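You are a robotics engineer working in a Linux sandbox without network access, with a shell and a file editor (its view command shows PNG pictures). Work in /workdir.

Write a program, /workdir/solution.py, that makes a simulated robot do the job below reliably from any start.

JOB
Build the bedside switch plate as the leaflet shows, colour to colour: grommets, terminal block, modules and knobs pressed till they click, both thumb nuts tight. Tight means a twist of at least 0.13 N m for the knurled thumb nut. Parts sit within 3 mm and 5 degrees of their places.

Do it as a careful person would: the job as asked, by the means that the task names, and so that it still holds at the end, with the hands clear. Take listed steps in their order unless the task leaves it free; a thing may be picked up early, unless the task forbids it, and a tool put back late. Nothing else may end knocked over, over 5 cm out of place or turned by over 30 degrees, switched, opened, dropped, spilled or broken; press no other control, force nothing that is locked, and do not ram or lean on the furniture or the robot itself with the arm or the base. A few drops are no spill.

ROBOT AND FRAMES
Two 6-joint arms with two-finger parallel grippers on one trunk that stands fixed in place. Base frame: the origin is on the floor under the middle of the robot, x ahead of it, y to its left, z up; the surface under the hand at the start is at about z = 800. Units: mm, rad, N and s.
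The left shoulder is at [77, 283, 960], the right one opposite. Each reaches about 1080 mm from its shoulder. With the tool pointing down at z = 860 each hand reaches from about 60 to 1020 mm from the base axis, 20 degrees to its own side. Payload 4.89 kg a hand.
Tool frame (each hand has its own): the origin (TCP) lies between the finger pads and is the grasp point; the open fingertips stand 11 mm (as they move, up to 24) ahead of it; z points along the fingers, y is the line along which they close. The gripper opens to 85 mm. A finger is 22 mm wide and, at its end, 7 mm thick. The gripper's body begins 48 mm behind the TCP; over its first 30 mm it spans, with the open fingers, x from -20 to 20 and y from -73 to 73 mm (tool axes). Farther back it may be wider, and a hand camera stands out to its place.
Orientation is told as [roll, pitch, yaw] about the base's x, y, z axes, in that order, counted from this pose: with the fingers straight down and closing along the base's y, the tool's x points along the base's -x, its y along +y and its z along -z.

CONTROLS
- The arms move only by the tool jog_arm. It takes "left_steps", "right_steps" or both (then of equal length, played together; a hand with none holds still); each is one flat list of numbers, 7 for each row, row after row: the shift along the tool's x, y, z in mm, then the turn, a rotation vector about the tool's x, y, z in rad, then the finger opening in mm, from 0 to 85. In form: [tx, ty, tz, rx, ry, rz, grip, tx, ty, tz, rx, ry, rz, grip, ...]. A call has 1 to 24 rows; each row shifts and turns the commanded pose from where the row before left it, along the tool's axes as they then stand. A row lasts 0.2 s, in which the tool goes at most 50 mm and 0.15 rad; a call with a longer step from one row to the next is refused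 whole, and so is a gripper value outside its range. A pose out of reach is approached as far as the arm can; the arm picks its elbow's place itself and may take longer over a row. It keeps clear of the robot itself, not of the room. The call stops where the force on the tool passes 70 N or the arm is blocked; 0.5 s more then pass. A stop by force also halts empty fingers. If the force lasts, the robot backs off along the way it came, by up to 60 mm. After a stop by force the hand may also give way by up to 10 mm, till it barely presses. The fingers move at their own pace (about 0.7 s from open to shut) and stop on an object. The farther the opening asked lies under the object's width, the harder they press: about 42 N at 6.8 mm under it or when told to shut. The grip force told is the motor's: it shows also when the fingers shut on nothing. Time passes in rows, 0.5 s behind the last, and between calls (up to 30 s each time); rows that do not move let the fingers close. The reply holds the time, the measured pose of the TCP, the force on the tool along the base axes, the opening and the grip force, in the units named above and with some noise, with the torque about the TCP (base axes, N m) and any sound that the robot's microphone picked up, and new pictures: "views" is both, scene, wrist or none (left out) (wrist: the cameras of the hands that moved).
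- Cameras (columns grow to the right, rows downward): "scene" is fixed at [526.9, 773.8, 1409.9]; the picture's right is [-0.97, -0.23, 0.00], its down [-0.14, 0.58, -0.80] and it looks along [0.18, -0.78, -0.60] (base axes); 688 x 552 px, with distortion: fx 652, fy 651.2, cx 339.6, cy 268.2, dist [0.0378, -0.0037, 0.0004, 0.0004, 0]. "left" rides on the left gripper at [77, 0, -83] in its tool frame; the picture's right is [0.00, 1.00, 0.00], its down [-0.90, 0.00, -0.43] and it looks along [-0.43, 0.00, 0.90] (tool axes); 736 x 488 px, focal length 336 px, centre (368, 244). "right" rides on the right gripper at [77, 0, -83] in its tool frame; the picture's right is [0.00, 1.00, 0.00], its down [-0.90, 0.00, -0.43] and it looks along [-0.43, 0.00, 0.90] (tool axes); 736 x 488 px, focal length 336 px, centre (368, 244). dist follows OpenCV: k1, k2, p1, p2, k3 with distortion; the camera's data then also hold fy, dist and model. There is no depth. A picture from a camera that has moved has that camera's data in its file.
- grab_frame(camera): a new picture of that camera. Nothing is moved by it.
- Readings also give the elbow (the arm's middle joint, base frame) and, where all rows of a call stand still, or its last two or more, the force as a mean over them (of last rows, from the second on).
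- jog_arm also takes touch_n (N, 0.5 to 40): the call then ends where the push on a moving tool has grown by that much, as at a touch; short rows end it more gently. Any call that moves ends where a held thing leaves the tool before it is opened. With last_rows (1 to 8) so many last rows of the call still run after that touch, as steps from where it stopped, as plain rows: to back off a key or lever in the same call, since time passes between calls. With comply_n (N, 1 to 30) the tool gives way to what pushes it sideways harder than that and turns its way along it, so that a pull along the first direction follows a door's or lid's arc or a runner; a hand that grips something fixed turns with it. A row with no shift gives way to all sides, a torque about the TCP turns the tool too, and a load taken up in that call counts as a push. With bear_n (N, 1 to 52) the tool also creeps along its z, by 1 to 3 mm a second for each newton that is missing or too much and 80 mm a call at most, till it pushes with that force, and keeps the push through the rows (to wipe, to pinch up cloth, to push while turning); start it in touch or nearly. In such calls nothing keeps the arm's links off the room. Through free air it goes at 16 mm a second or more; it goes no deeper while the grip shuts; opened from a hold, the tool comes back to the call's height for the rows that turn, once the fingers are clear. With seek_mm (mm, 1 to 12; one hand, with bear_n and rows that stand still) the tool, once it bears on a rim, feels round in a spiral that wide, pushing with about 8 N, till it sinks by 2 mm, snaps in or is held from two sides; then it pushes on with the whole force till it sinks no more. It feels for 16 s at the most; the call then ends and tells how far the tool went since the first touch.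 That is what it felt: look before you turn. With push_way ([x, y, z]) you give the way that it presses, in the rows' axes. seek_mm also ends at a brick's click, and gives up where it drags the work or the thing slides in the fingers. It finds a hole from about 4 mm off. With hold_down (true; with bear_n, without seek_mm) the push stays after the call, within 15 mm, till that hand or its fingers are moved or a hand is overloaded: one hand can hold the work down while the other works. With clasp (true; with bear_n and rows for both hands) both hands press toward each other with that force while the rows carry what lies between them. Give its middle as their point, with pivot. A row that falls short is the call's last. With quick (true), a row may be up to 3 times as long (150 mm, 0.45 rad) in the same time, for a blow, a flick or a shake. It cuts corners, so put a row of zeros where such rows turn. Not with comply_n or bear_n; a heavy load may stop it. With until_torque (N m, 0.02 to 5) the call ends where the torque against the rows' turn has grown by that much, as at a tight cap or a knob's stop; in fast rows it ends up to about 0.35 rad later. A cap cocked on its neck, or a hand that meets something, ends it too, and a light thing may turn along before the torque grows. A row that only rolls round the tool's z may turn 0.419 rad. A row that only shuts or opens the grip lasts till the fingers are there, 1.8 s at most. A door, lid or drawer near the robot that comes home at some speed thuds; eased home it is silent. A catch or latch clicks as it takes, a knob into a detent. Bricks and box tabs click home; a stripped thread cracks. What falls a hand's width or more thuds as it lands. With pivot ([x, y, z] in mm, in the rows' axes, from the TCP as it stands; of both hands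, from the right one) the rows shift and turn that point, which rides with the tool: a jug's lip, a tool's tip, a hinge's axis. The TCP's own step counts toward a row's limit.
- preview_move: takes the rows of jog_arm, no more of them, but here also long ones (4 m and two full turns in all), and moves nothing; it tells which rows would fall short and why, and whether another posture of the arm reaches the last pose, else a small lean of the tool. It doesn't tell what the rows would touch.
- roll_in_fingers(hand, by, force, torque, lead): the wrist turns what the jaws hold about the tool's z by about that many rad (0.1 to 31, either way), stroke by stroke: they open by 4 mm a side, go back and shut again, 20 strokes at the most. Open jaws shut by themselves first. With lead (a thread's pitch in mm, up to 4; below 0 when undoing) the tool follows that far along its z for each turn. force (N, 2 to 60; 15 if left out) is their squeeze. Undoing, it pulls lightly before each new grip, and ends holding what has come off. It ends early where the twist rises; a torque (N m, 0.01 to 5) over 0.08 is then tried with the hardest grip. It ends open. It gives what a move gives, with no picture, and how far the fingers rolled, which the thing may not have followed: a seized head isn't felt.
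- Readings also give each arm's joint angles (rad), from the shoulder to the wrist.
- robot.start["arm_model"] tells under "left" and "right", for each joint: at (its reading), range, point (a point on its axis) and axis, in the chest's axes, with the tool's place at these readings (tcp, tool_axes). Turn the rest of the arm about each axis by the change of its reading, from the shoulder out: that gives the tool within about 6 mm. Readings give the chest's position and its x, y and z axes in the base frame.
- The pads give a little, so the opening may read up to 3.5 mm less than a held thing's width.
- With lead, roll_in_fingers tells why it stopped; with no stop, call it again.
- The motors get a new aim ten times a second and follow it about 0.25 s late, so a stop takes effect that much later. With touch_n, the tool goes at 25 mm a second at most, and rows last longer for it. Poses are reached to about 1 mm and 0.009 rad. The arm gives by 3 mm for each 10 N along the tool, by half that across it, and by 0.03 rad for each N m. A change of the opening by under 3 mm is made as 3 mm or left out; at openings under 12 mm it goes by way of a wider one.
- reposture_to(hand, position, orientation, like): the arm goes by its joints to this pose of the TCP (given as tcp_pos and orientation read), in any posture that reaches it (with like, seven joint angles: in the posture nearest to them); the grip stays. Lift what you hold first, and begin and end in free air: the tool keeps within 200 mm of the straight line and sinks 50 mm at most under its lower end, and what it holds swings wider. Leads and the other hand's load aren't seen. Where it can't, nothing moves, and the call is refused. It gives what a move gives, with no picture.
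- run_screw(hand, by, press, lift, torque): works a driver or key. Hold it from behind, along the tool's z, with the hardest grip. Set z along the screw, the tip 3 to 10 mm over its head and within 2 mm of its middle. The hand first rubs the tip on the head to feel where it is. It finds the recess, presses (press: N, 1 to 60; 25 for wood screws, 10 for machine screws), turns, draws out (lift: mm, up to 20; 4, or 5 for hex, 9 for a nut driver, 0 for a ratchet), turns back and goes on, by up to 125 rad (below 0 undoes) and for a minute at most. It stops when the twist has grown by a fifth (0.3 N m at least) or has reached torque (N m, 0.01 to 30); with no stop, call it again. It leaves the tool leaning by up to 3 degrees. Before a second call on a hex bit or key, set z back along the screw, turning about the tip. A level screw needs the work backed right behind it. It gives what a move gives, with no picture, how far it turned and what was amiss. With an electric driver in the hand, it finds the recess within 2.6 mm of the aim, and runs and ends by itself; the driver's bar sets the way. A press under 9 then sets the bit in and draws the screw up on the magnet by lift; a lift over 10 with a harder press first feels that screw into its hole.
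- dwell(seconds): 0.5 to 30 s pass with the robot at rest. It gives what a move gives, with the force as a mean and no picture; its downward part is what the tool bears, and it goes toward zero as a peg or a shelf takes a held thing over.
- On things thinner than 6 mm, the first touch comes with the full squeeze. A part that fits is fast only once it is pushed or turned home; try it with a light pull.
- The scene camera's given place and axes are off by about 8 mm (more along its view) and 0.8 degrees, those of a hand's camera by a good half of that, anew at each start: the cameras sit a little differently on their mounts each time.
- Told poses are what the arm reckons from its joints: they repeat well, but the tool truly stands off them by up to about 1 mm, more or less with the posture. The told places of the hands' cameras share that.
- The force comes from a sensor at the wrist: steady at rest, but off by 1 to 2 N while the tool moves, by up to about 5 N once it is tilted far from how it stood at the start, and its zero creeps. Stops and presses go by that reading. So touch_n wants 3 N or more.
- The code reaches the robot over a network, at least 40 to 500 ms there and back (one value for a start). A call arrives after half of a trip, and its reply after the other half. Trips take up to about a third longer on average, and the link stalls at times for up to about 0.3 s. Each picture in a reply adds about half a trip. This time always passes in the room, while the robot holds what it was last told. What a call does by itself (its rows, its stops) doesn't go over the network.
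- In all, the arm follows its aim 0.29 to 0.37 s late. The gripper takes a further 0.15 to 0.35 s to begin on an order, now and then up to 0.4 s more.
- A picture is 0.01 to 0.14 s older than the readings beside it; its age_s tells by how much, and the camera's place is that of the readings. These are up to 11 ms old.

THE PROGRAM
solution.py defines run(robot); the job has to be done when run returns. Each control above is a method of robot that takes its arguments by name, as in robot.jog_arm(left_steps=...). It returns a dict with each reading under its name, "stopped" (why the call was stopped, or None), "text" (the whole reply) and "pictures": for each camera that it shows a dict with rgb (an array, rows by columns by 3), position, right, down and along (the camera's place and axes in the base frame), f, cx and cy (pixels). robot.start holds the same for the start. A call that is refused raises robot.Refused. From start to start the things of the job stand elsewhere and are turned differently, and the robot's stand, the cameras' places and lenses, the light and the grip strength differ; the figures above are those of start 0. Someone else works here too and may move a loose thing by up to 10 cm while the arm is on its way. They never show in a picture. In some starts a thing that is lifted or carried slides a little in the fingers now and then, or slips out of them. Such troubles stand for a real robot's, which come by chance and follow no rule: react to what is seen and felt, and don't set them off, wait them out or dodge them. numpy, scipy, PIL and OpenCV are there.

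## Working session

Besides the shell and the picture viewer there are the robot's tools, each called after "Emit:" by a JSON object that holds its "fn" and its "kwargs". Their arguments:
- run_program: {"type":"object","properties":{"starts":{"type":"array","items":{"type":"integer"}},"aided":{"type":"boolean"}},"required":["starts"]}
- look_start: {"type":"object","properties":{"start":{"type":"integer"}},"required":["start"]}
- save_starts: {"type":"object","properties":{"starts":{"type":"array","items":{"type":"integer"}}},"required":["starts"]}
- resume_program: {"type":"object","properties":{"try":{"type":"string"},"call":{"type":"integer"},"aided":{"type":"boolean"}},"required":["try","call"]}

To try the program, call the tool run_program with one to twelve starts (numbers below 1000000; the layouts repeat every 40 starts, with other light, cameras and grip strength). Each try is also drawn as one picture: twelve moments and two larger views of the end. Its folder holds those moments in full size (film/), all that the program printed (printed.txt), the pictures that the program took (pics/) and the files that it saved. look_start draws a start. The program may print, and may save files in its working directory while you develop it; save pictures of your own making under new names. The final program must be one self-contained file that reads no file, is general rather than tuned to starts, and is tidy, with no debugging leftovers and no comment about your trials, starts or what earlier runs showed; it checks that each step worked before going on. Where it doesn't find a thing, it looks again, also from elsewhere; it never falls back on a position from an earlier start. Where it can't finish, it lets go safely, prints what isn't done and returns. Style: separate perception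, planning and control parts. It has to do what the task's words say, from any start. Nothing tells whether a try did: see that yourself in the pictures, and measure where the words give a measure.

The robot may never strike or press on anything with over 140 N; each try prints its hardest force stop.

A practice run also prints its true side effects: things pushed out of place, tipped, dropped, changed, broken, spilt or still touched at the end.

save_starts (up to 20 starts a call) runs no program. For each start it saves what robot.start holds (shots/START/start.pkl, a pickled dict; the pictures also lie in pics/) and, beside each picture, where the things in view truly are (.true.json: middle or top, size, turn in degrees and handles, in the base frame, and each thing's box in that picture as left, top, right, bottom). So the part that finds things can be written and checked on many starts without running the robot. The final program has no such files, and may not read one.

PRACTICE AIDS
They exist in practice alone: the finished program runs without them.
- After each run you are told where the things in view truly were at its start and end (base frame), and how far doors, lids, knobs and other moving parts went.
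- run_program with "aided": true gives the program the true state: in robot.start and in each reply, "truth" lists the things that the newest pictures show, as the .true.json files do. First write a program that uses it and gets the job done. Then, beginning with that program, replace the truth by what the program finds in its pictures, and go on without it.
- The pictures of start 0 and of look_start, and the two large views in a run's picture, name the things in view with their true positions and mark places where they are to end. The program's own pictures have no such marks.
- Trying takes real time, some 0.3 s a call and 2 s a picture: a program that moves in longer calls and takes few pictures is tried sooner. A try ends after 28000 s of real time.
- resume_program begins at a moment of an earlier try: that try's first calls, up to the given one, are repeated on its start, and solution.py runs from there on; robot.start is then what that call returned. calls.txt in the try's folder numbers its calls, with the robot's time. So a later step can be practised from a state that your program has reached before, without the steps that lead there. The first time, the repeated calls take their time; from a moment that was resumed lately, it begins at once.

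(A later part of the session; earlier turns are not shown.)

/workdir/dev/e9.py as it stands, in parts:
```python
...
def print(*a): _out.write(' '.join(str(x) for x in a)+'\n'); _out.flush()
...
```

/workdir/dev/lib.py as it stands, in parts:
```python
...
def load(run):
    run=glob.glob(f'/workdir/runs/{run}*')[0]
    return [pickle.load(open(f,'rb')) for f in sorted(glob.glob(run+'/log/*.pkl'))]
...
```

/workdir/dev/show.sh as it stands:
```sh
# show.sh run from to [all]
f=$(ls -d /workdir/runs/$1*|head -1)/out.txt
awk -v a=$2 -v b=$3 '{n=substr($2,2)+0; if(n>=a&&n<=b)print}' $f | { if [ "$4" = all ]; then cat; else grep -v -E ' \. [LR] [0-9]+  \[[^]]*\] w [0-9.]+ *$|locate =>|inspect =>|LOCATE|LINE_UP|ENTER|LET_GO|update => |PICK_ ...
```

```bash
cd /workdir && cat > dev/hidden.py <<'E'
import sys,glob,pickle,numpy as np
for d in sorted(glob.glob('runs/%s_start*'%sys.argv[1])):
    last={}
    for f in sorted(glob.glob(d+'/log/[0-9]*.pkl')):
        n,k,r=pickle.load(open(f,'rb'))
        if not r.get('pictures') or not r.get('truth'): continue
        new={}
        for t in r['truth']:
            if 'tilt' in t: new.setdefault(t['name'],[]).append(t)
        for nme,ts in new.items():
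            if 'grommet' in nme and len(ts)<2: continue
            last[nme]=(int(f[-8:-4]),ts)
    box=[v for k,v in last.items() if 'back box' in k][0][1][0]
    b=np.array(box['centre'])
    s=d[-8:]
    for key in ('grommet','terminal','grid frame','faceplate','rocker','red dimmer module','blue dimmer module','charger','thumb','red dimmer knob','blue dimmer knob'):
        for k,(n,ts) in last.items():
            if key in k:
                for t in ts:
                    c=np.array(t['centre']); s+=' | %s#%d %d,%d,%d t%d'%(key[:4],n,c[0]-b[0],c[1]-b[1],c[2],t['tilt'])
    print(s)
E
python3 dev/hidden.py 040; bash dev/show.sh 040_start182 625 668 | cut -c1-220
```

```text
start160 | grom#610 0,40,841 t0 | grom#610 0,-40,841 t0 | term#610 0,0,841 t0 | grid#610 -1,0,862 t0 | face#610 0,0,870 t0 | rock#610 -1,42,867 t0 | red #610 -1,14,873 t0 | blue#610 -1,-14,873 t0 | char#610 -1,-42,867 t0 | thum#610 0,68,889 t0 | thum#610 0,-68,889 t0 | red #610 -1,14,892 t0 | blue#610 0,-15,909 t0
start161 | grom#616 0,-40,841 t0 | grom#616 1,40,841 t0 | term#616 0,0,841 t0 | grid#616 0,0,862 t0 | face#616 0,0,870 t0 | rock#616 0,42,867 t0 | red #616 0,14,873 t0 | blue#616 -1,-14,873 t0 | char#616 -1,-42,867 t0 | thum#616 1,68,889 t0 | thum#616 0,-68,889 t0 | red #616 0,14,892 t0 | blue#616 0,-14,907 t0
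start164 | grom#577 0,-40,841 t0 | grom#577 0,40,841 t0 | term#577 0,0,841 t0 | grid#577 -1,0,862 t0 | face#577 -1,0,870 t0 | rock#577 -1,42,867 t0 | red #577 -1,14,873 t0 | blue#577 -1,-14,873 t0 | char#577 -1,-42,867 t0 | thum#577 0,68,889 t0 | thum#577 0,-68,889 t0 | red #577 -1,14,892 t0 | blue#577 -1,-15,908 t0
start165 | grom#566 0,40,841 t0 | grom#566 0,-40,841 t0 | term#566 0,0,841 t0 | grid#566 0,-1,862 t0 | face#566 1,-1,870 t0 | rock#566 0,41,867 t0 | red #566 0,13,873 t0 | blue#566 0,-15,873 t0 | char#566 0,-43,867 t0 | thum#566 0,-68,889 t0 | thum#566 0,68,889 t0 | red #566 0,13,892 t0 | blue#566 1,-15,907 t0
start166 | grom#645 0,40,841 t0 | grom#645 0,-40,841 t0 | term#645 0,0,841 t0 | grid#645 1,-1,862 t0 | face#645 1,0,870 t0 | rock#645 1,41,867 t0 | red #645 1,13,873 t0 | blue#645 1,-15,873 t0 | char#645 1,-43,867 t0 | thum#645 0,68,889 t0 | thum#645 0,-68,889 t0 | red #645 1,13,892 t0 | blue#645 1,-14,907 t0
start168 | grom#389 0,-41,841 t0 | grom#389 0,39,841 t0 | term#679 0,0,841 t0 | grid#679 -1,1,862 t0 | face#679 -1,1,870 t0 | rock#679 -1,43,867 t0 | red #679 -1,15,873 t0 | blue#679 -1,-13,873 t0 | char#679 -1,-41,867 t0 | thum#679 -1,68,889 t0 | thum#679 0,-68,889 t0 | red #679 -1,15,892 t0 | blue#679 -1,-13,908 t0
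start169 | grom#701 0,40,841 t0 | grom#701 -1,-40,841 t0 | term#701 0,0,841 t0 | grid#701 0,0,862 t0 | face#701 0,0,870 t0 | rock#701 1,42,867 t0 | red #701 0,14,873 t0 | blue#701 0,-14,873 t0 | char#701 0,-42,867 t0 | thum#701 0,68,889 t0 | thum#701 -1,-68,889 t0 | red #701 0,14,892 t0 | blue#701 0,-13,907 t0
start174 | grom#663 0,-40,841 t0 | grom#663 0,40,841 t0 | term#663 0,0,841 t0 | grid#663 -1,1,862 t0 | face#663 0,1,870 t0 | rock#663 -1,43,867 t0 | red #663 -1,15,873 t0 | blue#663 -1,-13,873 t0 | char#663 -1,-41,867 t0 | thum#663 0,68,889 t0 | thum#663 0,-68,889 t0 | red #663 -1,15,892 t0 | blue#663 0,-14,909 t0
start175 | grom#717 0,40,841 t0 | grom#717 0,-40,841 t0 | term#717 0,0,841 t0 | grid#717 0,1,862 t0 | face#717 0,0,870 t0 | rock#717 0,43,867 t0 | red #717 0,15,873 t0 | blue#717 0,-13,873 t0 | char#717 1,-41,867 t0 | thum#717 0,68,889 t0 | thum#717 0,-68,889 t0 | red #717 0,15,892 t0 | blue#717 0,-13,908 t0
start181 | grom#564 0,40,841 t0 | grom#564 0,-40,841 t0 | term#564 0,0,841 t0 | grid#564 0,0,862 t0 | face#564 0,0,870 t0 | rock#564 0,42,867 t0 | red #564 0,14,873 t0 | blue#564 0,-14,873 t0 | char#564 0,-42,867 t0 | thum#564 0,-68,889 t0 | thum#564 0,68,889 t0 | red #564 0,14,892 t0 | blue#564 0,-14,908 t0
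start182 | grom#659 0,-40,841 t0 | grom#659 0,40,841 t0 | term#659 0,0,841 t0 | grid#659 1,-1,862 t0 | face#659 0,0,870 t0 | rock#659 1,41,867 t0 | red #659 1,13,873 t0 | blue#659 0,-15,873 t0 | char#659 0,-43,867 t0 | thum#659 0,68,889 t0 | thum#659 0,-68,889 t0 | red #659 1,13,892 t0 | blue#659 0,-14,908 t0
start183 | grom#623 0,40,841 t0 | grom#623 0,-40,841 t0 | term#623 0,0,841 t0 | grid#623 1,0,862 t0 | face#623 1,0,870 t0 | rock#623 1,42,867 t0 | red #623 1,14,873 t0 | blue#623 1,-14,873 t0 | char#623 0,-42,867 t0 | thum#623 0,68,889 t0 | thum#623 0,-68,889 t0 | red #623 1,14,892 t0 | blue#623 0,-15,908 t1
1476.4 #625 . R 1 {'touch_n': 6} [760.8, -143.2, 839.7] w 38.4 
1480.0 #627 . R 3 {'touch_n': 12} [760.6, -142.5, 848.5] w 22.4 
1486.2 #630 track => (P[850.5 23.7 906.1] r[ 0.2 0.1 -147.6], 0.55) (0.0s)
1486.2 #630 track => (P[851. 38. 833.4] r[-0.2 -0.1 -0.2], 0.87) (0.1s)
1487.8 #631 . R 1 {'touch_n': 6} [849.6, 30.4, 935.0] w 22.4 
1488.8 #632 . R 1 {'touch_n': 6} [849.7, 30.4, 935.1] w 22.4 
1489.8 #633 . R 1 {'touch_n': 6} [850.0, 30.7, 935.0] w 22.4 
1489.8 #633 line_up => P[850.9 23.9 884.5] r[ 0. -0. -147.8] 
1489.8 #633 grip P[-10. 0. 27.1] r[-83.3 152. -5.4] box P[851. 38. 833.3] r[-0.2 -0.1 -0.2] [([850.0, 39.0, 851.0], 0)]
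1491.1 #634 . R 2 {'touch_n': 6} [850.6, 30.6, 928.8] w 22.4 
1491.1 #635 track => (P[851. 24.1 901.5] r[ 1.4 4.3 -148. ], 0.57) (0.0s)
1491.1 #635 track => (P[850.8 38. 833.3] r[-0.2 -0.1 -0.2], 0.88) (0.1s)
1491.1 #635 TROUBLE in line_up : the part has shifted too far in the fingers
1491.1 #635 RECOVER
1491.1 #635 SET_ASIDE
1498.1 #638 . R 8 {'touch_n': 4.5} [764.4, -134.8, 848.4] w 22.4 
1500.1 #639 . R 9 {'touch_n': 4} [764.4, -134.8, 840.3] w 22.4 | stopped in row 7 (right hand): TOUCH; the commanded pose now lies on the row's line, as far along as t
1503.2 #641 plan => Carry(right blue knob lean 7 w 22/38 -> [851. 24. 884.] lean 7 final grip [ 5.3 -2.2 28.5]) (0.4s)
1503.2 #641 INSPECT blue knob [ 765. -142. 820.] sc 1.00 e 1.00 f 1.00 tilt 0 ( 3) d [ -84.8 -167.4 -88.7] BAD
1509.7 #645 blue knob [ 765. -142. 821.] sc 1.36 e 0.81 f 0.92 tilt 0 ( 0) d [ 0.6 -0.5 0.9] 
1509.7 #645 plan => Carry(right blue knob lean 8 w 22/38 -> [851. 24. 884.] lean 7 final grip [ 3.3 -4.7 28.5]) (0.4s)
1513.8 #648 track => (P[ 764.5 -142.4 812.9] r[ -0. -0. -104.4], 0.78) (0.0s)
1516.4 #649 . R 7 {'touch_n': 6} [758.3, -144.7, 842.7] w 38.4 
1517.4 #650 . R 1 {'touch_n': 6} [758.4, -144.7, 841.8] w 38.4 
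1521.2 #652 . R 2 {'touch_n': 12} [758.3, -144.7, 849.5] w 21.8 
1527.5 #655 track => (P[851.2 23.1 905.8] r[ -0. 0.3 145. ], 0.56) (0.0s)
1527.5 #655 track => (P[850.8 38.1 833.4] r[-0.2 -0.1 -0.2], 0.87) (0.1s)
1529.2 #656 . R 1 {'touch_n': 6} [850.8, 30.2, 934.1] w 21.8 
1530.2 #657 . R 1 {'touch_n': 6} [850.6, 31.2, 934.4] w 21.8 
1530.2 #657 line_up => P[850.7 23.9 884.6] r[ -0. 0. 144.8] 
1530.2 #657 grip P[-10.4 0.1 27.6] r[-156.2 81.5 -10.3] box P[850.8 38.1 833.3] r[-0.2 -0.1 -0.2] [([850.0, 39.0, 851.0], 0)]
1531.5 #658 . R 2 {'touch_n': 6} [850.6, 31.3, 929.8] w 21.8 
1531.5 #659 track => (P[851. 23.7 901. ] r[ -0.1 0.4 144.5], 0.53) (0.0s)
1531.5 #659 track => (P[851. 38. 833.3] r[-0.2 -0.1 -0.2], 0.87) (0.1s)
1533.0 #660 . R 1 {'touch_n': 6} [850.6, 31.3, 930.0] w 21.8 
1533.0 #660 line_up => P[850.9 23.9 884.5] r[ -0. 0. 144.8] 
1533.0 #660 grip P[-10.6 0.1 27.6] r[-156.2 81.5 -10.3] box P[851. 38. 833.3] r[-0.2 -0.1 -0.2] [([850.0, 39.0, 851.0], 0)]
1535.5 #661 . R 9 {'touch_n': 4.5} [850.4, 31.0, 915.0] w 21.8 | stopped in row 9 (right hand): TOUCH; the commanded pose now lies on the row's line, as far along as t
1535.5 #661 enter => True 
1537.8 #662 . R 7 {'bear_n': 32} [850.4, 30.9, 909.0] w 21.8 F [-2.4 -0.3 26.6] HEARD snap 
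1538.8 #663 . R 1 [850.7, 30.9, 909.1] w 21.8 F [-0.1 -0.5 3.3] 
1542.3 #666 insert => True 
1542.3 #666 fit_part => True 
1542.3 #666 STEP blue knob True
1546.9 #667 END
```

Emit:
{"fn": "run_program", "kwargs": {"starts": [184,188,189,191,196,197,173,171,176,177,167,179]}}

```text
start 184: the program ran to its end; ended at 1504 s after 628 calls; force stops 0; side effects: none; picture: runs/041_start184/film.png
truly, at the start (base frame, mm): grey grid frame middle [730.0, 315.0, 816.0], turned -90.0 degrees; brass faceplate middle [821.0, 341.0, 824.0], turned -105.0 degrees; rubber cable grommet middle [660.0, 221.0, 820.0], turned 47.0 degrees; rubber cable grommet middle [661.0, 271.0, 820.0], turned 149.0 degrees; earth terminal block middle [668.0, 176.0, 819.0], turned 91.0 degrees; rocker switch module middle [890.0, -225.0, 824.0], turned 55.0 degrees; red dimmer module middle [850.0, 105.0, 824.0], turned -164.0 degrees; blue dimmer module middle [785.0, -205.0, 824.0], turned -168.0 degrees; charger module middle [735.0, -72.0, 824.0], turned 97.0 degrees; knurled thumb nut middle [864.0, -135.0, 819.0], turned -177.0 degrees; red dimmer knob middle [640.0, -84.0, 820.0], turned 141.0 degrees; knurled thumb nut middle [699.0, -233.0, 819.0], turned 90.0 degrees; blue dimmer knob middle [694.0, -295.0, 811.0], turned 176.0 degrees; drill driver chuck middle [837.0, 510.0, 1007.0], turned to -0.0 degrees (shut 0.0, open 360.0); mounted steel back box middle [750.0, 90.0, 851.0], turned -90.0 degrees; switch kit board middle [760.0, 90.0, 810.0], turned -90.0 degrees
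truly, at the end (base frame, mm): brass faceplate middle [750.0, 89.0, 870.0], turned -90.0 degrees; rocker switch module middle [749.0, 132.0, 867.0], turned 89.0 degrees; red dimmer module middle [749.0, 104.0, 873.0], turned 89.0 degrees; blue dimmer module middle [749.0, 76.0, 873.0], turned -91.0 degrees; charger module middle [749.0, 48.0, 867.0], turned 90.0 degrees; knurled thumb nut middle [749.0, 157.0, 889.0], turned -104.0 degrees; red dimmer knob middle [749.0, 104.0, 892.0], turned -155.0 degrees; knurled thumb nut middle [749.0, 21.0, 889.0], turned 154.0 degrees; blue dimmer knob middle [749.0, 76.0, 892.0], turned 22.0 degrees; glue gun switch middle [750.0, -520.0, 949.0], turned to -8.0 degrees (shut -8.0, open 8.0); glue gun trigger middle [741.0, -505.0, 885.0], slid to -0.0 (shut 0.0, open 12.0)
truly, parts that move: drill driver chuck turns from 0 (shut) to 360 (open) degrees: -0 at the start, -0 to -0 on the way, -0 at the end; glue gun trigger slides from 0 (shut) to 12 (open) mm: -0 at the start, -0 to -0 on the way, -0 at the end; drill driver trigger slides from 0 (shut) to 8 (open) mm: -0 at the start, -0 to -0 on the way, -0 at the end; drill driver battery release button slides from 0 (shut) to 4 (open) mm: -0 at the start, -0 to -0 on the way, -0 at the end; arbor press ram slides from 0 (shut) to 40 (open) mm: -0 at the start, -0 to -0 on the way, -0 at the end; fluted dowel slides from 0 (shut) to 25 (open) mm: 0 at the start, 0 to 0 on the way, 0 at the end; laser level switch turns from -8 (shut) to 8 (open) degrees: -8 at the start, -8 to -8 on the way, -8 at the end; arbor press lever turns from 0 (shut) to 100 (open) degrees: -0 at the start, -0 to -0 on the way, -0 at the end
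The switch plate is built.
t 1504 calls 629

start 188: the program ran to its end; ended at 1495 s after 571 calls; force stops 0; side effects: none; picture: runs/041_start188/film.png
truly, at the start (base frame, mm): grey grid frame middle [671.0, 261.0, 816.0], turned 81.0 degrees; brass faceplate middle [789.0, 253.0, 824.0], turned 85.0 degrees; rubber cable grommet middle [601.0, 299.0, 820.0], turned -92.0 degrees; rubber cable grommet middle [610.0, 245.0, 820.0], turned -90.0 degrees; earth terminal block middle [611.0, 150.0, 819.0], turned 45.0 degrees; rocker switch module middle [737.0, -306.0, 824.0], turned 174.0 degrees; red dimmer module middle [825.0, -139.0, 824.0], turned 17.0 degrees; blue dimmer module middle [831.0, -286.0, 824.0], turned -98.0 degrees; charger module middle [716.0, -97.0, 824.0], turned 115.0 degrees; knurled thumb nut middle [740.0, -239.0, 819.0], turned 160.0 degrees; red dimmer knob middle [618.0, -313.0, 820.0], turned 69.0 degrees; knurled thumb nut middle [666.0, -162.0, 819.0], turned -22.0 degrees; blue dimmer knob middle [695.0, -269.0, 820.0], turned 173.0 degrees; mounted steel back box middle [700.0, 40.0, 851.0], turned -90.0 degrees; switch kit board middle [710.0, 40.0, 810.0], turned -90.0 degrees; drill driver chuck middle [787.0, 460.0, 1007.0], turned to -0.0 degrees (shut 0.0, open 360.0)
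truly, at the end (base frame, mm): brass faceplate middle [699.0, 40.0, 870.0], turned 90.0 degrees; rocker switch module middle [699.0, 82.0, 867.0], turned 90.0 degrees; red dimmer module middle [699.0, 54.0, 873.0], turned 90.0 degrees; blue dimmer module middle [699.0, 26.0, 873.0], turned -90.0 degrees; charger module middle [699.0, -2.0, 867.0], turned -90.0 degrees; knurled thumb nut middle [699.0, -27.0, 889.0], turned 58.0 degrees; red dimmer knob middle [699.0, 54.0, 892.0], turned 160.0 degrees; knurled thumb nut middle [699.0, 109.0, 889.0], turned -92.0 degrees; blue dimmer knob middle [699.0, 26.0, 892.0], turned 85.0 degrees; socket tester middle [650.0, -743.0, 940.0], turned 180.0 degrees; glue gun middle [686.0, -546.0, 873.0], turned -150.0 degrees
truly, parts that move: drill driver chuck turns from 0 (shut) to 360 (open) degrees: -0 at the start, -0 to -0 on the way, -0 at the end; glue gun switch turns from -8 (shut) to 8 (open) degrees: -8 at the start, -8 to -8 on the way, -8 at the end; glue gun trigger slides from 0 (shut) to 12 (open) mm: -0 at the start, -0 to -0 on the way, -0 at the end; drill driver battery release button slides from 0 (shut) to 4 (open) mm: -0 at the start, -0 to -0 on the way, -0 at the end; arbor press ram slides from 0 (shut) to 40 (open) mm: -0 at the start, -0 to -0 on the way, -0 at the end; fluted dowel slides from 0 (shut) to 25 (open) mm: 0 at the start, 0 to 0 on the way, 0 at the end; spare battery release button slides from 0 (shut) to 4 (open) mm: -0 at the start, -0 to -0 on the way, -0 at the end; laser level switch turns from -8 (shut) to 8 (open) degrees: -8 at the start, -8 to -8 on the way, -8 at the end
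The switch plate is built.
t 1494 calls 572 0:the part is no longer where it was

start 189: the program ran to its end; ended at 1362 s after 622 calls; force stops 0; side effects: none; picture: runs/041_start189/film.png
truly, at the start (base frame, mm): grey grid frame middle [699.0, 287.0, 816.0], turned -88.0 degrees; brass faceplate middle [775.0, 315.0, 824.0], turned -90.0 degrees; rubber cable grommet middle [600.0, 238.0, 820.0], turned 116.0 degrees; rubber cable grommet middle [610.0, 295.0, 820.0], turned -90.0 degrees; earth terminal block middle [606.0, 337.0, 819.0], turned -99.0 degrees; rocker switch module middle [827.0, -223.0, 824.0], turned -80.0 degrees; red dimmer module middle [819.0, -42.0, 824.0], turned -124.0 degrees; blue dimmer module middle [822.0, -106.0, 824.0], turned -147.0 degrees; charger module middle [833.0, 112.0, 824.0], turned -14.0 degrees; knurled thumb nut middle [731.0, -156.0, 819.0], turned -1.0 degrees; red dimmer knob middle [682.0, -282.0, 813.0], turned -54.0 degrees; knurled thumb nut middle [551.0, -199.0, 809.0], turned -88.0 degrees; blue dimmer knob middle [524.0, -84.0, 808.0], turned -160.0 degrees; arbor press ram middle [925.0, -230.0, 990.0], slid to -0.0 (shut 0.0, open 40.0); glue gun switch middle [700.0, -520.0, 949.0], turned to -8.0 degrees (shut -8.0, open 8.0); drill driver chuck middle [787.0, 510.0, 1007.0], turned to -0.0 degrees (shut 0.0, open 360.0)
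truly, at the end (base frame, mm): brass faceplate middle [701.0, 90.0, 870.0], turned -90.0 degrees; rocker switch module middle [702.0, 131.0, 867.0], turned -91.0 degrees; red dimmer module middle [701.0, 103.0, 873.0], turned -90.0 degrees; blue dimmer module middle [701.0, 75.0, 873.0], turned -90.0 degrees; charger module middle [701.0, 47.0, 867.0], turned -90.0 degrees; knurled thumb nut middle [701.0, 158.0, 889.0], turned -84.0 degrees; red dimmer knob middle [701.0, 103.0, 892.0], turned -11.0 degrees; knurled thumb nut middle [700.0, 22.0, 889.0], turned -76.0 degrees; blue dimmer knob middle [701.0, 75.0, 892.0], turned -103.0 degrees; glue gun switch middle [700.0, -520.0, 949.0], turned to -8.0 degrees (shut -8.0, open 8.0); glue gun trigger middle [691.0, -505.0, 885.0], slid to -0.0 (shut 0.0, open 12.0); glue gun middle [686.0, -496.0, 873.0], turned -150.0 degrees; drill driver chuck middle [787.0, 510.0, 1007.0], turned to -0.0 degrees (shut 0.0, open 360.0)
truly, parts that move: arbor press ram slides from 0 (shut) to 40 (open) mm: -0 at the start, -0 to -0 on the way, -0 at the end; glue gun switch turns from -8 (shut) to 8 (open) degrees: -8 at the start, -8 to -8 on the way, -8 at the end; drill driver chuck turns from 0 (shut) to 360 (open) degrees: -0 at the start, -0 to -0 on the way, -0 at the end; arbor press lever turns from 0 (shut) to 100 (open) degrees: -0 at the start, -0 to -0 on the way, -0 at the end; drill driver trigger slides from 0 (shut) to 8 (open) mm: -0 at the start, -0 to -0 on the way, -0 at the end; fluted dowel slides from 0 (shut) to 25 (open) mm: 0 at the start, 0 to 0 on the way, 0 at the end; drill driver battery release button slides from 0 (shut) to 4 (open) mm: -0 at the start, -0 to -0 on the way, -0 at the end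; laser level switch turns from -8 (shut) to 8 (open) degrees: -8 at the start, -8 to -8 on the way, -8 at the end
The switch plate is built.
t 1362 calls 623

start 191: the program ran to its end; ended at 1357 s after 593 calls; force stops 0; side effects: none; picture: runs/041_start191/film.png
truly, at the start (base frame, mm): grey grid frame middle [960.0, -40.0, 816.0], turned -92.0 degrees; brass faceplate middle [906.0, 185.0, 824.0], turned 38.0 degrees; rubber cable grommet middle [799.0, 81.0, 820.0], turned 124.0 degrees; rubber cable grommet middle [799.0, 149.0, 820.0], turned 136.0 degrees; earth terminal block middle [759.0, 31.0, 819.0], turned 11.0 degrees; rocker switch module middle [758.0, -180.0, 824.0], turned -49.0 degrees; red dimmer module middle [951.0, -203.0, 824.0], turned 72.0 degrees; blue dimmer module middle [919.0, -277.0, 824.0], turned 179.0 degrees; charger module middle [894.0, -207.0, 824.0], turned -59.0 degrees; knurled thumb nut middle [870.0, -396.0, 819.0], turned -54.0 degrees; red dimmer knob middle [759.0, -357.0, 820.0], turned -85.0 degrees; knurled thumb nut middle [672.0, -294.0, 807.0], turned -34.0 degrees; blue dimmer knob middle [697.0, -328.0, 811.0], turned 98.0 degrees; glue gun switch middle [850.0, -670.0, 949.0], turned to -8.0 degrees (shut -8.0, open 8.0); glue gun trigger middle [841.0, -655.0, 885.0], slid to -0.0 (shut 0.0, open 12.0); glue gun middle [836.0, -646.0, 873.0], turned -150.0 degrees
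truly, at the end (base frame, mm): brass faceplate middle [850.0, -59.0, 870.0], turned -90.0 degrees; rocker switch module middle [850.0, -17.0, 867.0], turned -90.0 degrees; red dimmer module middle [849.0, -45.0, 873.0], turned 90.0 degrees; blue dimmer module middle [849.0, -73.0, 873.0], turned 89.0 degrees; charger module middle [849.0, -101.0, 867.0], turned -90.0 degrees; knurled thumb nut middle [850.0, -128.0, 889.0], turned -147.0 degrees; red dimmer knob middle [849.0, -45.0, 892.0], turned -166.0 degrees; knurled thumb nut middle [851.0, 8.0, 889.0], turned -129.0 degrees; blue dimmer knob middle [849.0, -73.0, 892.0], turned 166.0 degrees
truly, parts that move: glue gun switch turns from -8 (shut) to 8 (open) degrees: -8 at the start, -8 to -8 on the way, -8 at the end; glue gun trigger slides from 0 (shut) to 12 (open) mm: -0 at the start, -0 to -0 on the way, -0 at the end; drill driver chuck turns from 0 (shut) to 360 (open) degrees: -0 at the start, -0 to -0 on the way, -0 at the end; drill driver battery release button slides from 0 (shut) to 4 (open) mm: -0 at the start, -0 to -0 on the way, -0 at the end; arbor press ram slides from 0 (shut) to 40 (open) mm: -0 at the start, -0 to -0 on the way, -0 at the end; fluted dowel slides from 0 (shut) to 25 (open) mm: 0 at the start, 0 to 0 on the way, 0 at the end
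The switch plate is built.
t 1357 calls 594

start 196: the program ran to its end; ended at 1465 s after 602 calls; force stops 0; side effects: none; picture: runs/041_start196/film.png
truly, at the start (base frame, mm): grey grid frame middle [580.0, 365.0, 816.0], turned -90.0 degrees; brass faceplate middle [675.0, 365.0, 824.0], turned -90.0 degrees; rubber cable grommet middle [508.0, 239.0, 820.0], turned -142.0 degrees; rubber cable grommet middle [514.0, 196.0, 820.0], turned -123.0 degrees; earth terminal block middle [510.0, 405.0, 819.0], turned -90.0 degrees; rocker switch module middle [683.0, -191.0, 824.0], turned -168.0 degrees; red dimmer module middle [718.0, 128.0, 824.0], turned -23.0 degrees; blue dimmer module middle [476.0, 27.0, 824.0], turned -116.0 degrees; charger module middle [718.0, 15.0, 824.0], turned 146.0 degrees; knurled thumb nut middle [749.0, -202.0, 819.0], turned -115.0 degrees; red dimmer knob middle [582.0, -41.0, 820.0], turned 48.0 degrees; knurled thumb nut middle [454.0, -126.0, 807.0], turned -91.0 degrees; blue dimmer knob middle [591.0, -218.0, 820.0], turned 13.0 degrees; drill driver chuck middle [687.0, 560.0, 1007.0], turned to -0.0 degrees (shut 0.0, open 360.0); arbor press ram middle [825.0, -180.0, 990.0], slid to -0.0 (shut 0.0, open 40.0); mounted steel back box middle [600.0, 140.0, 851.0], turned -90.0 degrees
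truly, at the end (base frame, mm): brass faceplate middle [600.0, 140.0, 870.0], turned -91.0 degrees; rocker switch module middle [600.0, 183.0, 867.0], turned -90.0 degrees; red dimmer module middle [600.0, 155.0, 873.0], turned -90.0 degrees; blue dimmer module middle [600.0, 127.0, 873.0], turned -90.0 degrees; charger module middle [599.0, 99.0, 867.0], turned -90.0 degrees; knurled thumb nut middle [600.0, 72.0, 889.0], turned -134.0 degrees; red dimmer knob middle [600.0, 155.0, 892.0], turned -12.0 degrees; knurled thumb nut middle [601.0, 208.0, 889.0], turned -84.0 degrees; blue dimmer knob middle [600.0, 127.0, 892.0], turned -43.0 degrees; glue gun switch middle [600.0, -470.0, 949.0], turned to -8.0 degrees (shut -8.0, open 8.0); glue gun trigger middle [591.0, -455.0, 885.0], slid to -0.0 (shut 0.0, open 12.0); glue gun middle [586.0, -446.0, 873.0], turned -150.0 degrees; drill driver chuck middle [687.0, 560.0, 1007.0], turned to -0.0 degrees (shut 0.0, open 360.0); glue stick middle [646.0, -549.0, 925.0], turned -150.0 degrees; glue gun plug middle [700.0, -643.0, 940.0], turned 180.0 degrees; glue gun cord middle [649.0, -586.0, 813.0]
truly, parts that move: drill driver chuck turns from 0 (shut) to 360 (open) degrees: -0 at the start, -0 to -0 on the way, -0 at the end; arbor press ram slides from 0 (shut) to 40 (open) mm: -0 at the start, -0 to -0 on the way, -0 at the end; glue gun switch turns from -8 (shut) to 8 (open) degrees: -8 at the start, -8 to -8 on the way, -8 at the end; drill driver trigger slides from 0 (shut) to 8 (open) mm: -0 at the start, -0 to -0 on the way, -0 at the end; fluted dowel slides from 0 (shut) to 25 (open) mm: 0 at the start, 0 to 0 on the way, 0 at the end; glue gun trigger slides from 0 (shut) to 12 (open) mm: -0 at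 the start, -0 to -0 on the way, -0 at the end; drill driver battery release button slides from 0 (shut) to 4 (open) mm: -0 at the start, -0 to -0 on the way, -0 at the end; laser level switch turns from -8 (shut) to 8 (open) degrees: -8 at the start, -8 to -8 on the way, -8 at the end
The switch plate is built.
t 1464 calls 603

start 197: the program ran to its end; ended at 1234 s after 521 calls; force stops 0; side effects: none; picture: runs/041_start197/film.png
truly, at the start (base frame, mm): grey grid frame middle [780.0, 315.0, 816.0], turned -90.0 degrees; brass faceplate middle [858.0, 344.0, 824.0], turned -97.0 degrees; rubber cable grommet middle [710.0, 245.0, 820.0], turned -90.0 degrees; rubber cable grommet middle [726.0, 300.0, 820.0], turned 124.0 degrees; earth terminal block middle [706.0, 182.0, 819.0], turned 74.0 degrees; rocker switch module middle [931.0, -214.0, 824.0], turned -69.0 degrees; red dimmer module middle [790.0, -75.0, 834.0], turned -90.0 degrees; blue dimmer module middle [913.0, -135.0, 824.0], turned 92.0 degrees; charger module middle [888.0, -42.0, 824.0], turned 41.0 degrees; knurled thumb nut middle [650.0, -48.0, 809.0], turned 92.0 degrees; red dimmer knob middle [750.0, -250.0, 820.0], turned -159.0 degrees; knurled thumb nut middle [711.0, -161.0, 819.0], turned 159.0 degrees; blue dimmer knob middle [795.0, -154.0, 820.0], turned 129.0 degrees; drill driver chuck middle [887.0, 510.0, 1007.0], turned to -0.0 degrees (shut 0.0, open 360.0); mounted steel back box middle [800.0, 90.0, 851.0], turned -90.0 degrees; switch kit board middle [810.0, 90.0, 810.0], turned -90.0 degrees
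truly, at the end (base frame, mm): brass faceplate middle [800.0, 90.0, 870.0], turned -90.0 degrees; rocker switch module middle [800.0, 132.0, 867.0], turned -91.0 degrees; red dimmer module middle [799.0, 104.0, 873.0], turned -90.0 degrees; blue dimmer module middle [799.0, 76.0, 873.0], turned 90.0 degrees; charger module middle [799.0, 48.0, 867.0], turned 89.0 degrees; knurled thumb nut middle [801.0, 158.0, 889.0], turned 143.0 degrees; red dimmer knob middle [799.0, 104.0, 892.0], turned -70.0 degrees; knurled thumb nut middle [799.0, 22.0, 889.0], turned 89.0 degrees; blue dimmer knob middle [799.0, 76.0, 892.0], turned -142.0 degrees
truly, parts that move: drill driver chuck turns from 0 (shut) to 360 (open) degrees: -0 at the start, -0 to -0 on the way, -0 at the end; drill driver direction switch slides from 0 (shut) to 8 (open) mm: 0 at the start, 0 to 0 on the way, 0 at the end; drill driver battery release button slides from 0 (shut) to 4 (open) mm: -0 at the start, -0 to -0 on the way, -0 at the end; arbor press ram slides from 0 (shut) to 40 (open) mm: -0 at the start, -0 to -0 on the way, -0 at the end; fluted dowel slides from 0 (shut) to 25 (open) mm: 0 at the start, 0 to 0 on the way, 0 at the end; glue gun trigger slides from 0 (shut) to 12 (open) mm: -0 at the start, -0 to -0 on the way, -0 at the end
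The switch plate is built.
t 1234 calls 522

start 173: the program ran to its end; ended at 1332 s after 590 calls; force stops 0; side effects: none; picture: runs/041_start173/film.png
truly, at the start (base frame, mm): grey grid frame middle [830.0, 265.0, 816.0], turned -90.0 degrees; brass faceplate middle [925.0, 265.0, 824.0], turned -90.0 degrees; rubber cable grommet middle [760.0, 111.0, 820.0], turned -172.0 degrees; rubber cable grommet middle [761.0, 263.0, 820.0], turned -52.0 degrees; earth terminal block middle [760.0, 305.0, 819.0], turned -90.0 degrees; rocker switch module middle [908.0, -316.0, 824.0], turned 157.0 degrees; red dimmer module middle [944.0, -90.0, 824.0], turned 176.0 degrees; blue dimmer module middle [973.0, -305.0, 824.0], turned 34.0 degrees; charger module middle [952.0, 11.0, 824.0], turned 133.0 degrees; knurled thumb nut middle [757.0, -70.0, 819.0], turned 82.0 degrees; red dimmer knob middle [784.0, -291.0, 820.0], turned 28.0 degrees; knurled thumb nut middle [834.0, -263.0, 819.0], turned 15.0 degrees; blue dimmer knob middle [772.0, -247.0, 820.0], turned -135.0 degrees; glue gun switch middle [850.0, -570.0, 949.0], turned to -8.0 degrees (shut -8.0, open 8.0); drill driver chuck middle [937.0, 460.0, 1007.0], turned to -0.0 degrees (shut 0.0, open 360.0); glue gun trigger middle [841.0, -555.0, 885.0], slid to -0.0 (shut 0.0, open 12.0)
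truly, at the end (base frame, mm): brass faceplate middle [849.0, 41.0, 870.0], turned 90.0 degrees; rocker switch module middle [849.0, 83.0, 867.0], turned 90.0 degrees; red dimmer module middle [849.0, 55.0, 873.0], turned 90.0 degrees; blue dimmer module middle [849.0, 27.0, 873.0], turned 90.0 degrees; charger module middle [849.0, -1.0, 867.0], turned -90.0 degrees; knurled thumb nut middle [849.0, 109.0, 889.0], turned 1.0 degrees; red dimmer knob middle [849.0, 55.0, 892.0], turned 34.0 degrees; knurled thumb nut middle [849.0, -27.0, 889.0], turned -85.0 degrees; blue dimmer knob middle [849.0, 27.0, 892.0], turned -45.0 degrees
truly, parts that move: glue gun switch turns from -8 (shut) to 8 (open) degrees: -8 at the start, -8 to -8 on the way, -8 at the end; drill driver chuck turns from 0 (shut) to 360 (open) degrees: -0 at the start, -0 to -0 on the way, -0 at the end; glue gun trigger slides from 0 (shut) to 12 (open) mm: -0 at the start, -0 to -0 on the way, -0 at the end; drill driver trigger slides from 0 (shut) to 8 (open) mm: -0 at the start, -0 to -0 on the way, -0 at the end; drill driver battery release button slides from 0 (shut) to 4 (open) mm: -0 at the start, -0 to -0 on the way, -0 at the end; arbor press ram slides from 0 (shut) to 40 (open) mm: -0 at the start, -0 to -0 on the way, -0 at the end; fluted dowel slides from 0 (shut) to 25 (open) mm: 0 at the start, 0 to 0 on the way, 0 at the end; laser level switch turns from -8 (shut) to 8 (open) degrees: -8 at the start, -8 to -8 on the way, -8 at the end
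The switch plate is built.
t 1332 calls 591

start 171: the program ran to its end; ended at 1340 s after 589 calls; force stops 0; side effects: none; picture: runs/041_start171/film.png
truly, at the start (base frame, mm): grey grid frame middle [730.0, 215.0, 816.0], turned -90.0 degrees; brass faceplate middle [825.0, 215.0, 824.0], turned -90.0 degrees; rubber cable grommet middle [677.0, 244.0, 820.0], turned -126.0 degrees; rubber cable grommet middle [651.0, 56.0, 820.0], turned 78.0 degrees; earth terminal block middle [658.0, -74.0, 819.0], turned -52.0 degrees; rocker switch module middle [828.0, -423.0, 812.0], turned 100.0 degrees; red dimmer module middle [872.0, -177.0, 824.0], turned 43.0 degrees; blue dimmer module middle [610.0, -171.0, 820.0], turned 179.0 degrees; charger module middle [840.0, -36.0, 824.0], turned 15.0 degrees; knurled thumb nut middle [651.0, -120.0, 819.0], turned -14.0 degrees; red dimmer knob middle [564.0, -182.0, 808.0], turned 34.0 degrees; knurled thumb nut middle [680.0, -339.0, 819.0], turned 101.0 degrees; blue dimmer knob middle [636.0, -306.0, 820.0], turned -106.0 degrees; drill driver chuck middle [837.0, 410.0, 1007.0], turned to -0.0 degrees (shut 0.0, open 360.0); drill driver trigger middle [932.0, 410.0, 959.0], slid to -0.0 (shut 0.0, open 8.0)
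truly, at the end (base frame, mm): brass faceplate middle [752.0, -12.0, 870.0], turned -90.0 degrees; rocker switch module middle [751.0, 30.0, 867.0], turned 91.0 degrees; red dimmer module middle [751.0, 2.0, 873.0], turned -89.0 degrees; blue dimmer module middle [751.0, -26.0, 873.0], turned 90.0 degrees; charger module middle [751.0, -54.0, 867.0], turned -90.0 degrees; knurled thumb nut middle [751.0, 57.0, 889.0], turned -89.0 degrees; red dimmer knob middle [751.0, 2.0, 892.0], turned 121.0 degrees; knurled thumb nut middle [751.0, -79.0, 889.0], turned 173.0 degrees; blue dimmer knob middle [751.0, -26.0, 892.0], turned 177.0 degrees; glue gun switch middle [750.0, -620.0, 949.0], turned to -8.0 degrees (shut -8.0, open 8.0)
truly, parts that move: drill driver chuck turns from 0 (shut) to 360 (open) degrees: -0 at the start, -0 to -0 on the way, -0 at the end; drill driver trigger slides from 0 (shut) to 8 (open) mm: -0 at the start, -0 to -0 on the way, -0 at the end; glue gun switch turns from -8 (shut) to 8 (open) degrees: -8 at the start, -8 to -8 on the way, -8 at the end; laser level switch turns from -8 (shut) to 8 (open) degrees: -8 at the start, -8 to -8 on the way, -8 at the end; drill driver battery release button slides from 0 (shut) to 4 (open) mm: -0 at the start, -0 to -0 on the way, -0 at the end; arbor press ram slides from 0 (shut) to 40 (open) mm: -0 at the start, -0 to -0 on the way, -0 at the end; fluted dowel slides from 0 (shut) to 25 (open) mm: 0 at the start, 0 to 0 on the way, 0 at the end; glue gun trigger slides from 0 (shut) to 12 (open) mm: -0 at the start, -0 to -0 on the way, -0 at the end
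The switch plate is built.
t 1340 calls 590

start 176: the program ran to its end; ended at 1538 s after 615 calls; force stops 0; side effects: none; picture: runs/041_start176/film.png
truly, at the start (base frame, mm): grey grid frame middle [680.0, 215.0, 816.0], turned -90.0 degrees; brass faceplate middle [775.0, 215.0, 824.0], turned -90.0 degrees; rubber cable grommet middle [618.0, -49.0, 820.0], turned -65.0 degrees; rubber cable grommet middle [620.0, 104.0, 820.0], turned -165.0 degrees; earth terminal block middle [599.0, 196.0, 819.0], turned -119.0 degrees; rocker switch module middle [596.0, -153.0, 824.0], turned 42.0 degrees; red dimmer module middle [797.0, -188.0, 824.0], turned 125.0 degrees; blue dimmer module middle [770.0, -295.0, 834.0], turned -90.0 degrees; charger module middle [788.0, -93.0, 824.0], turned -38.0 degrees; knurled thumb nut middle [761.0, -336.0, 819.0], turned -128.0 degrees; red dimmer knob middle [575.0, -237.0, 820.0], turned 38.0 degrees; knurled thumb nut middle [647.0, -360.0, 819.0], turned 147.0 degrees; blue dimmer knob middle [555.0, -299.0, 811.0], turned -88.0 degrees; glue gun switch middle [700.0, -620.0, 949.0], turned to -8.0 degrees (shut -8.0, open 8.0); arbor press ram middle [925.0, -330.0, 990.0], slid to -0.0 (shut 0.0, open 40.0); glue gun middle [686.0, -596.0, 873.0], turned -150.0 degrees
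truly, at the end (base frame, mm): brass faceplate middle [701.0, -9.0, 870.0], turned -90.0 degrees; rocker switch module middle [700.0, 33.0, 867.0], turned 90.0 degrees; red dimmer module middle [700.0, 5.0, 873.0], turned 90.0 degrees; blue dimmer module middle [700.0, -23.0, 873.0], turned -90.0 degrees; charger module middle [700.0, -51.0, 867.0], turned -90.0 degrees; knurled thumb nut middle [701.0, 59.0, 889.0], turned 130.0 degrees; red dimmer knob middle [700.0, 5.0, 892.0], turned 121.0 degrees; knurled thumb nut middle [700.0, -77.0, 889.0], turned 41.0 degrees; blue dimmer knob middle [700.0, -23.0, 892.0], turned -14.0 degrees; glue gun switch middle [700.0, -620.0, 949.0], turned to -8.0 degrees (shut -8.0, open 8.0); glue gun trigger middle [691.0, -605.0, 885.0], slid to -0.0 (shut 0.0, open 12.0); drill driver chuck middle [787.0, 410.0, 1007.0], turned to -0.0 degrees (shut 0.0, open 360.0); glue gun middle [686.0, -596.0, 873.0], turned -150.0 degrees; socket tester middle [650.0, -793.0, 940.0], turned 180.0 degrees
truly, parts that move: glue gun switch turns from -8 (shut) to 8 (open) degrees: -8 at the start, -8 to -8 on the way, -8 at the end; arbor press ram slides from 0 (shut) to 40 (open) mm: -0 at the start, -0 to -0 on the way, -0 at the end; drill driver chuck turns from 0 (shut) to 360 (open) degrees: -0 at the start, -0 to -0 on the way, -0 at the end; drill driver trigger slides from 0 (shut) to 8 (open) mm: -0 at the start, -0 to -0 on the way, -0 at the end; drill driver direction switch slides from 0 (shut) to 8 (open) mm: 0 at the start, 0 to 0 on the way, 0 at the end; fluted dowel slides from 0 (shut) to 25 (open) mm: 0 at the start, 0 to 0 on the way, 0 at the end; glue gun trigger slides from 0 (shut) to 12 (open) mm: -0 at the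 start, -0 to -0 on the way, -0 at the end; drill driver battery release button slides from 0 (shut) to 4 (open) mm: -0 at the start, -0 to -0 on the way, -0 at the end
The switch plate is built.
t 1538 calls 616 8:the part slipped from the fingers

start 177: the program ran to its end; ended at 1232 s after 518 calls; force stops 0; side effects: none; picture: runs/041_start177/film.png
truly, at the start (base frame, mm): grey grid frame middle [680.0, 265.0, 816.0], turned -90.0 degrees; brass faceplate middle [775.0, 265.0, 824.0], turned -90.0 degrees; rubber cable grommet middle [620.0, 114.0, 820.0], turned -12.0 degrees; rubber cable grommet middle [610.0, 245.0, 820.0], turned -90.0 degrees; earth terminal block middle [635.0, 296.0, 819.0], turned 86.0 degrees; rocker switch module middle [612.0, -66.0, 824.0], turned -2.0 degrees; red dimmer module middle [690.0, -125.0, 834.0], turned -90.0 degrees; blue dimmer module middle [814.0, -341.0, 813.0], turned -81.0 degrees; charger module middle [770.0, -103.0, 824.0], turned -21.0 degrees; knurled thumb nut middle [750.0, -292.0, 819.0], turned 160.0 degrees; red dimmer knob middle [668.0, -340.0, 808.0], turned -6.0 degrees; knurled thumb nut middle [648.0, -181.0, 819.0], turned -150.0 degrees; blue dimmer knob middle [645.0, -278.0, 820.0], turned 20.0 degrees; arbor press ram middle [925.0, -280.0, 990.0], slid to -0.0 (shut 0.0, open 40.0); drill driver chuck middle [787.0, 460.0, 1007.0], turned to -0.0 degrees (shut 0.0, open 360.0); arbor press lever middle [975.0, -328.0, 1108.0], turned to -0.0 degrees (shut 0.0, open 100.0)
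truly, at the end (base frame, mm): brass faceplate middle [700.0, 41.0, 870.0], turned -90.0 degrees; rocker switch module middle [700.0, 82.0, 867.0], turned -90.0 degrees; red dimmer module middle [700.0, 54.0, 873.0], turned -90.0 degrees; blue dimmer module middle [699.0, 26.0, 873.0], turned 90.0 degrees; charger module middle [699.0, -2.0, 867.0], turned -90.0 degrees; knurled thumb nut middle [700.0, -28.0, 889.0], turned 59.0 degrees; knurled thumb nut middle [701.0, 108.0, 889.0], turned 82.0 degrees; blue dimmer knob middle [699.0, 26.0, 892.0], turned 106.0 degrees; socket tester middle [650.0, -743.0, 940.0], turned 180.0 degrees; glue gun middle [686.0, -546.0, 873.0], turned -150.0 degrees
truly, parts that move: arbor press ram slides from 0 (shut) to 40 (open) mm: -0 at the start, -0 to -0 on the way, -0 at the end; drill driver chuck turns from 0 (shut) to 360 (open) degrees: -0 at the start, -0 to -0 on the way, -0 at the end; arbor press lever turns from 0 (shut) to 100 (open) degrees: -0 at the start, -0 to -0 on the way, -0 at the end; glue gun switch turns from -8 (shut) to 8 (open) degrees: -8 at the start, -8 to -8 on the way, -8 at the end; glue gun trigger slides from 0 (shut) to 12 (open) mm: -0 at the start, -0 to -0 on the way, -0 at the end; drill driver battery release button slides from 0 (shut) to 4 (open) mm: -0 at the start, -0 to -0 on the way, -0 at the end; fluted dowel slides from 0 (shut) to 25 (open) mm: 0 at the start, 0 to 0 on the way, 0 at the end
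The switch plate is built.
t 1232 calls 519

start 167: the program ran to its end; ended at 1263 s after 568 calls; force stops 0; side effects: none; picture: runs/041_start167/film.png
truly, at the start (base frame, mm): grey grid frame middle [787.0, 186.0, 816.0], turned 99.0 degrees; brass faceplate middle [875.0, 215.0, 824.0], turned -90.0 degrees; rubber cable grommet middle [723.0, -77.0, 820.0], turned 95.0 degrees; rubber cable grommet middle [701.0, 135.0, 820.0], turned 177.0 degrees; earth terminal block middle [710.0, 255.0, 819.0], turned -90.0 degrees; rocker switch module middle [824.0, -367.0, 824.0], turned -164.0 degrees; red dimmer module middle [922.0, -147.0, 824.0], turned 42.0 degrees; blue dimmer module middle [936.0, -281.0, 824.0], turned 157.0 degrees; charger module middle [901.0, -9.0, 824.0], turned 94.0 degrees; knurled thumb nut middle [903.0, -230.0, 819.0], turned 93.0 degrees; red dimmer knob middle [718.0, -339.0, 820.0], turned 21.0 degrees; knurled thumb nut middle [745.0, -217.0, 819.0], turned 154.0 degrees; blue dimmer knob middle [671.0, -203.0, 820.0], turned -30.0 degrees; mounted steel back box middle [800.0, -10.0, 851.0], turned -90.0 degrees; switch kit board middle [810.0, -10.0, 810.0], turned -90.0 degrees; glue gun switch middle [800.0, -620.0, 949.0], turned to -8.0 degrees (shut -8.0, open 8.0)
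truly, at the end (base frame, mm): brass faceplate middle [800.0, -9.0, 870.0], turned -90.0 degrees; rocker switch module middle [799.0, 32.0, 867.0], turned 90.0 degrees; red dimmer module middle [799.0, 4.0, 873.0], turned 90.0 degrees; blue dimmer module middle [799.0, -24.0, 873.0], turned 90.0 degrees; charger module middle [799.0, -52.0, 867.0], turned 89.0 degrees; knurled thumb nut middle [800.0, -78.0, 889.0], turned 131.0 degrees; red dimmer knob middle [799.0, 4.0, 892.0], turned -74.0 degrees; knurled thumb nut middle [800.0, 58.0, 889.0], turned -143.0 degrees; blue dimmer knob middle [799.0, -24.0, 892.0], turned 47.0 degrees
truly, parts that move: glue gun switch turns from -8 (shut) to 8 (open) degrees: -8 at the start, -8 to -8 on the way, -8 at the end; drill driver chuck turns from 0 (shut) to 360 (open) degrees: -0 at the start, -0 to -0 on the way, -0 at the end; drill driver trigger slides from 0 (shut) to 8 (open) mm: -0 at the start, -0 to -0 on the way, -0 at the end; drill driver direction switch slides from 0 (shut) to 8 (open) mm: 0 at the start, 0 to 0 on the way, 0 at the end; arbor press ram slides from 0 (shut) to 40 (open) mm: -0 at the start, -0 to -0 on the way, -0 at the end; fluted dowel slides from 0 (shut) to 25 (open) mm: 0 at the start, 0 to 0 on the way, 0 at the end; glue gun trigger slides from 0 (shut) to 12 (open) mm: -0 at the start, -0 to -0 on the way, -0 at the end; drill driver battery release button slides from 0 (shut) to 4 (open) mm: -0 at the start, -0 to -0 on the way, -0 at the end
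The switch plate is built.
t 1263 calls 569 1:the part is no longer where it was

start 179: the program ran to its end; ended at 1244 s after 536 calls; force stops 0; side effects: none; picture: runs/041_start179/film.png
truly, at the start (base frame, mm): grey grid frame middle [677.0, 335.0, 816.0], turned -96.0 degrees; brass faceplate middle [817.0, 387.0, 824.0], turned -92.0 degrees; rubber cable grommet middle [610.0, 295.0, 820.0], turned -90.0 degrees; rubber cable grommet middle [617.0, 235.0, 820.0], turned 98.0 degrees; earth terminal block middle [610.0, 405.0, 819.0], turned -90.0 degrees; rocker switch module middle [802.0, -188.0, 824.0], turned 13.0 degrees; red dimmer module middle [816.0, 116.0, 824.0], turned -52.0 degrees; blue dimmer module middle [719.0, -201.0, 824.0], turned -77.0 degrees; charger module middle [807.0, 186.0, 824.0], turned 138.0 degrees; knurled thumb nut middle [742.0, -162.0, 819.0], turned 20.0 degrees; red dimmer knob middle [613.0, -209.0, 820.0], turned -104.0 degrees; knurled thumb nut middle [586.0, -87.0, 819.0], turned 24.0 degrees; blue dimmer knob middle [541.0, -141.0, 808.0], turned -74.0 degrees; drill driver chuck middle [787.0, 560.0, 1007.0], turned to -0.0 degrees (shut 0.0, open 360.0); mounted steel back box middle [700.0, 140.0, 851.0], turned -90.0 degrees; glue gun switch middle [700.0, -470.0, 949.0], turned to -8.0 degrees (shut -8.0, open 8.0)
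truly, at the end (base frame, mm): brass faceplate middle [699.0, 139.0, 870.0], turned -90.0 degrees; rocker switch module middle [699.0, 181.0, 867.0], turned 90.0 degrees; red dimmer module middle [699.0, 153.0, 873.0], turned -90.0 degrees; blue dimmer module middle [699.0, 125.0, 873.0], turned -90.0 degrees; charger module middle [699.0, 97.0, 867.0], turned 91.0 degrees; knurled thumb nut middle [699.0, 72.0, 889.0], turned -50.0 degrees; red dimmer knob middle [699.0, 153.0, 892.0], turned -144.0 degrees; knurled thumb nut middle [699.0, 208.0, 889.0], turned -48.0 degrees; blue dimmer knob middle [699.0, 125.0, 892.0], turned -127.0 degrees; socket tester middle [650.0, -643.0, 940.0], turned -180.0 degrees; glue gun switch middle [700.0, -470.0, 949.0], turned to -8.0 degrees (shut -8.0, open 8.0); glue gun trigger middle [691.0, -454.0, 885.0], slid to -0.0 (shut 0.0, open 12.0); glue gun middle [686.0, -446.0, 873.0], turned -150.0 degrees; glue stick middle [746.0, -549.0, 925.0], turned -150.0 degrees; drill driver chuck middle [787.0, 560.0, 1007.0], turned to -0.0 degrees (shut 0.0, open 360.0)
truly, parts that move: drill driver chuck turns from 0 (shut) to 360 (open) degrees: -0 at the start, -0 to -0 on the way, -0 at the end; glue gun switch turns from -8 (shut) to 8 (open) degrees: -8 at the start, -8 to -8 on the way, -8 at the end; drill driver battery release button slides from 0 (shut) to 4 (open) mm: -0 at the start, -0 to -0 on the way, -0 at the end; arbor press ram slides from 0 (shut) to 40 (open) mm: -0 at the start, -0 to -0 on the way, -0 at the end; fluted dowel slides from 0 (shut) to 25 (open) mm: 0 at the start, 0 to 0 on the way, 0 at the end; arbor press lever turns from 0 (shut) to 100 (open) degrees: -0 at the start, -0 to -0 on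 the way, -0 at the end; laser level switch turns from -8 (shut) to 8 (open) degrees: -8 at the start, -8 to -8 on the way, -8 at the end; glue gun trigger slides from 0 (shut) to 12 (open) mm: -0 at the start, -0 to -0 on the way, -0 at the end
The switch plate is built.
t 1244 calls 537
```

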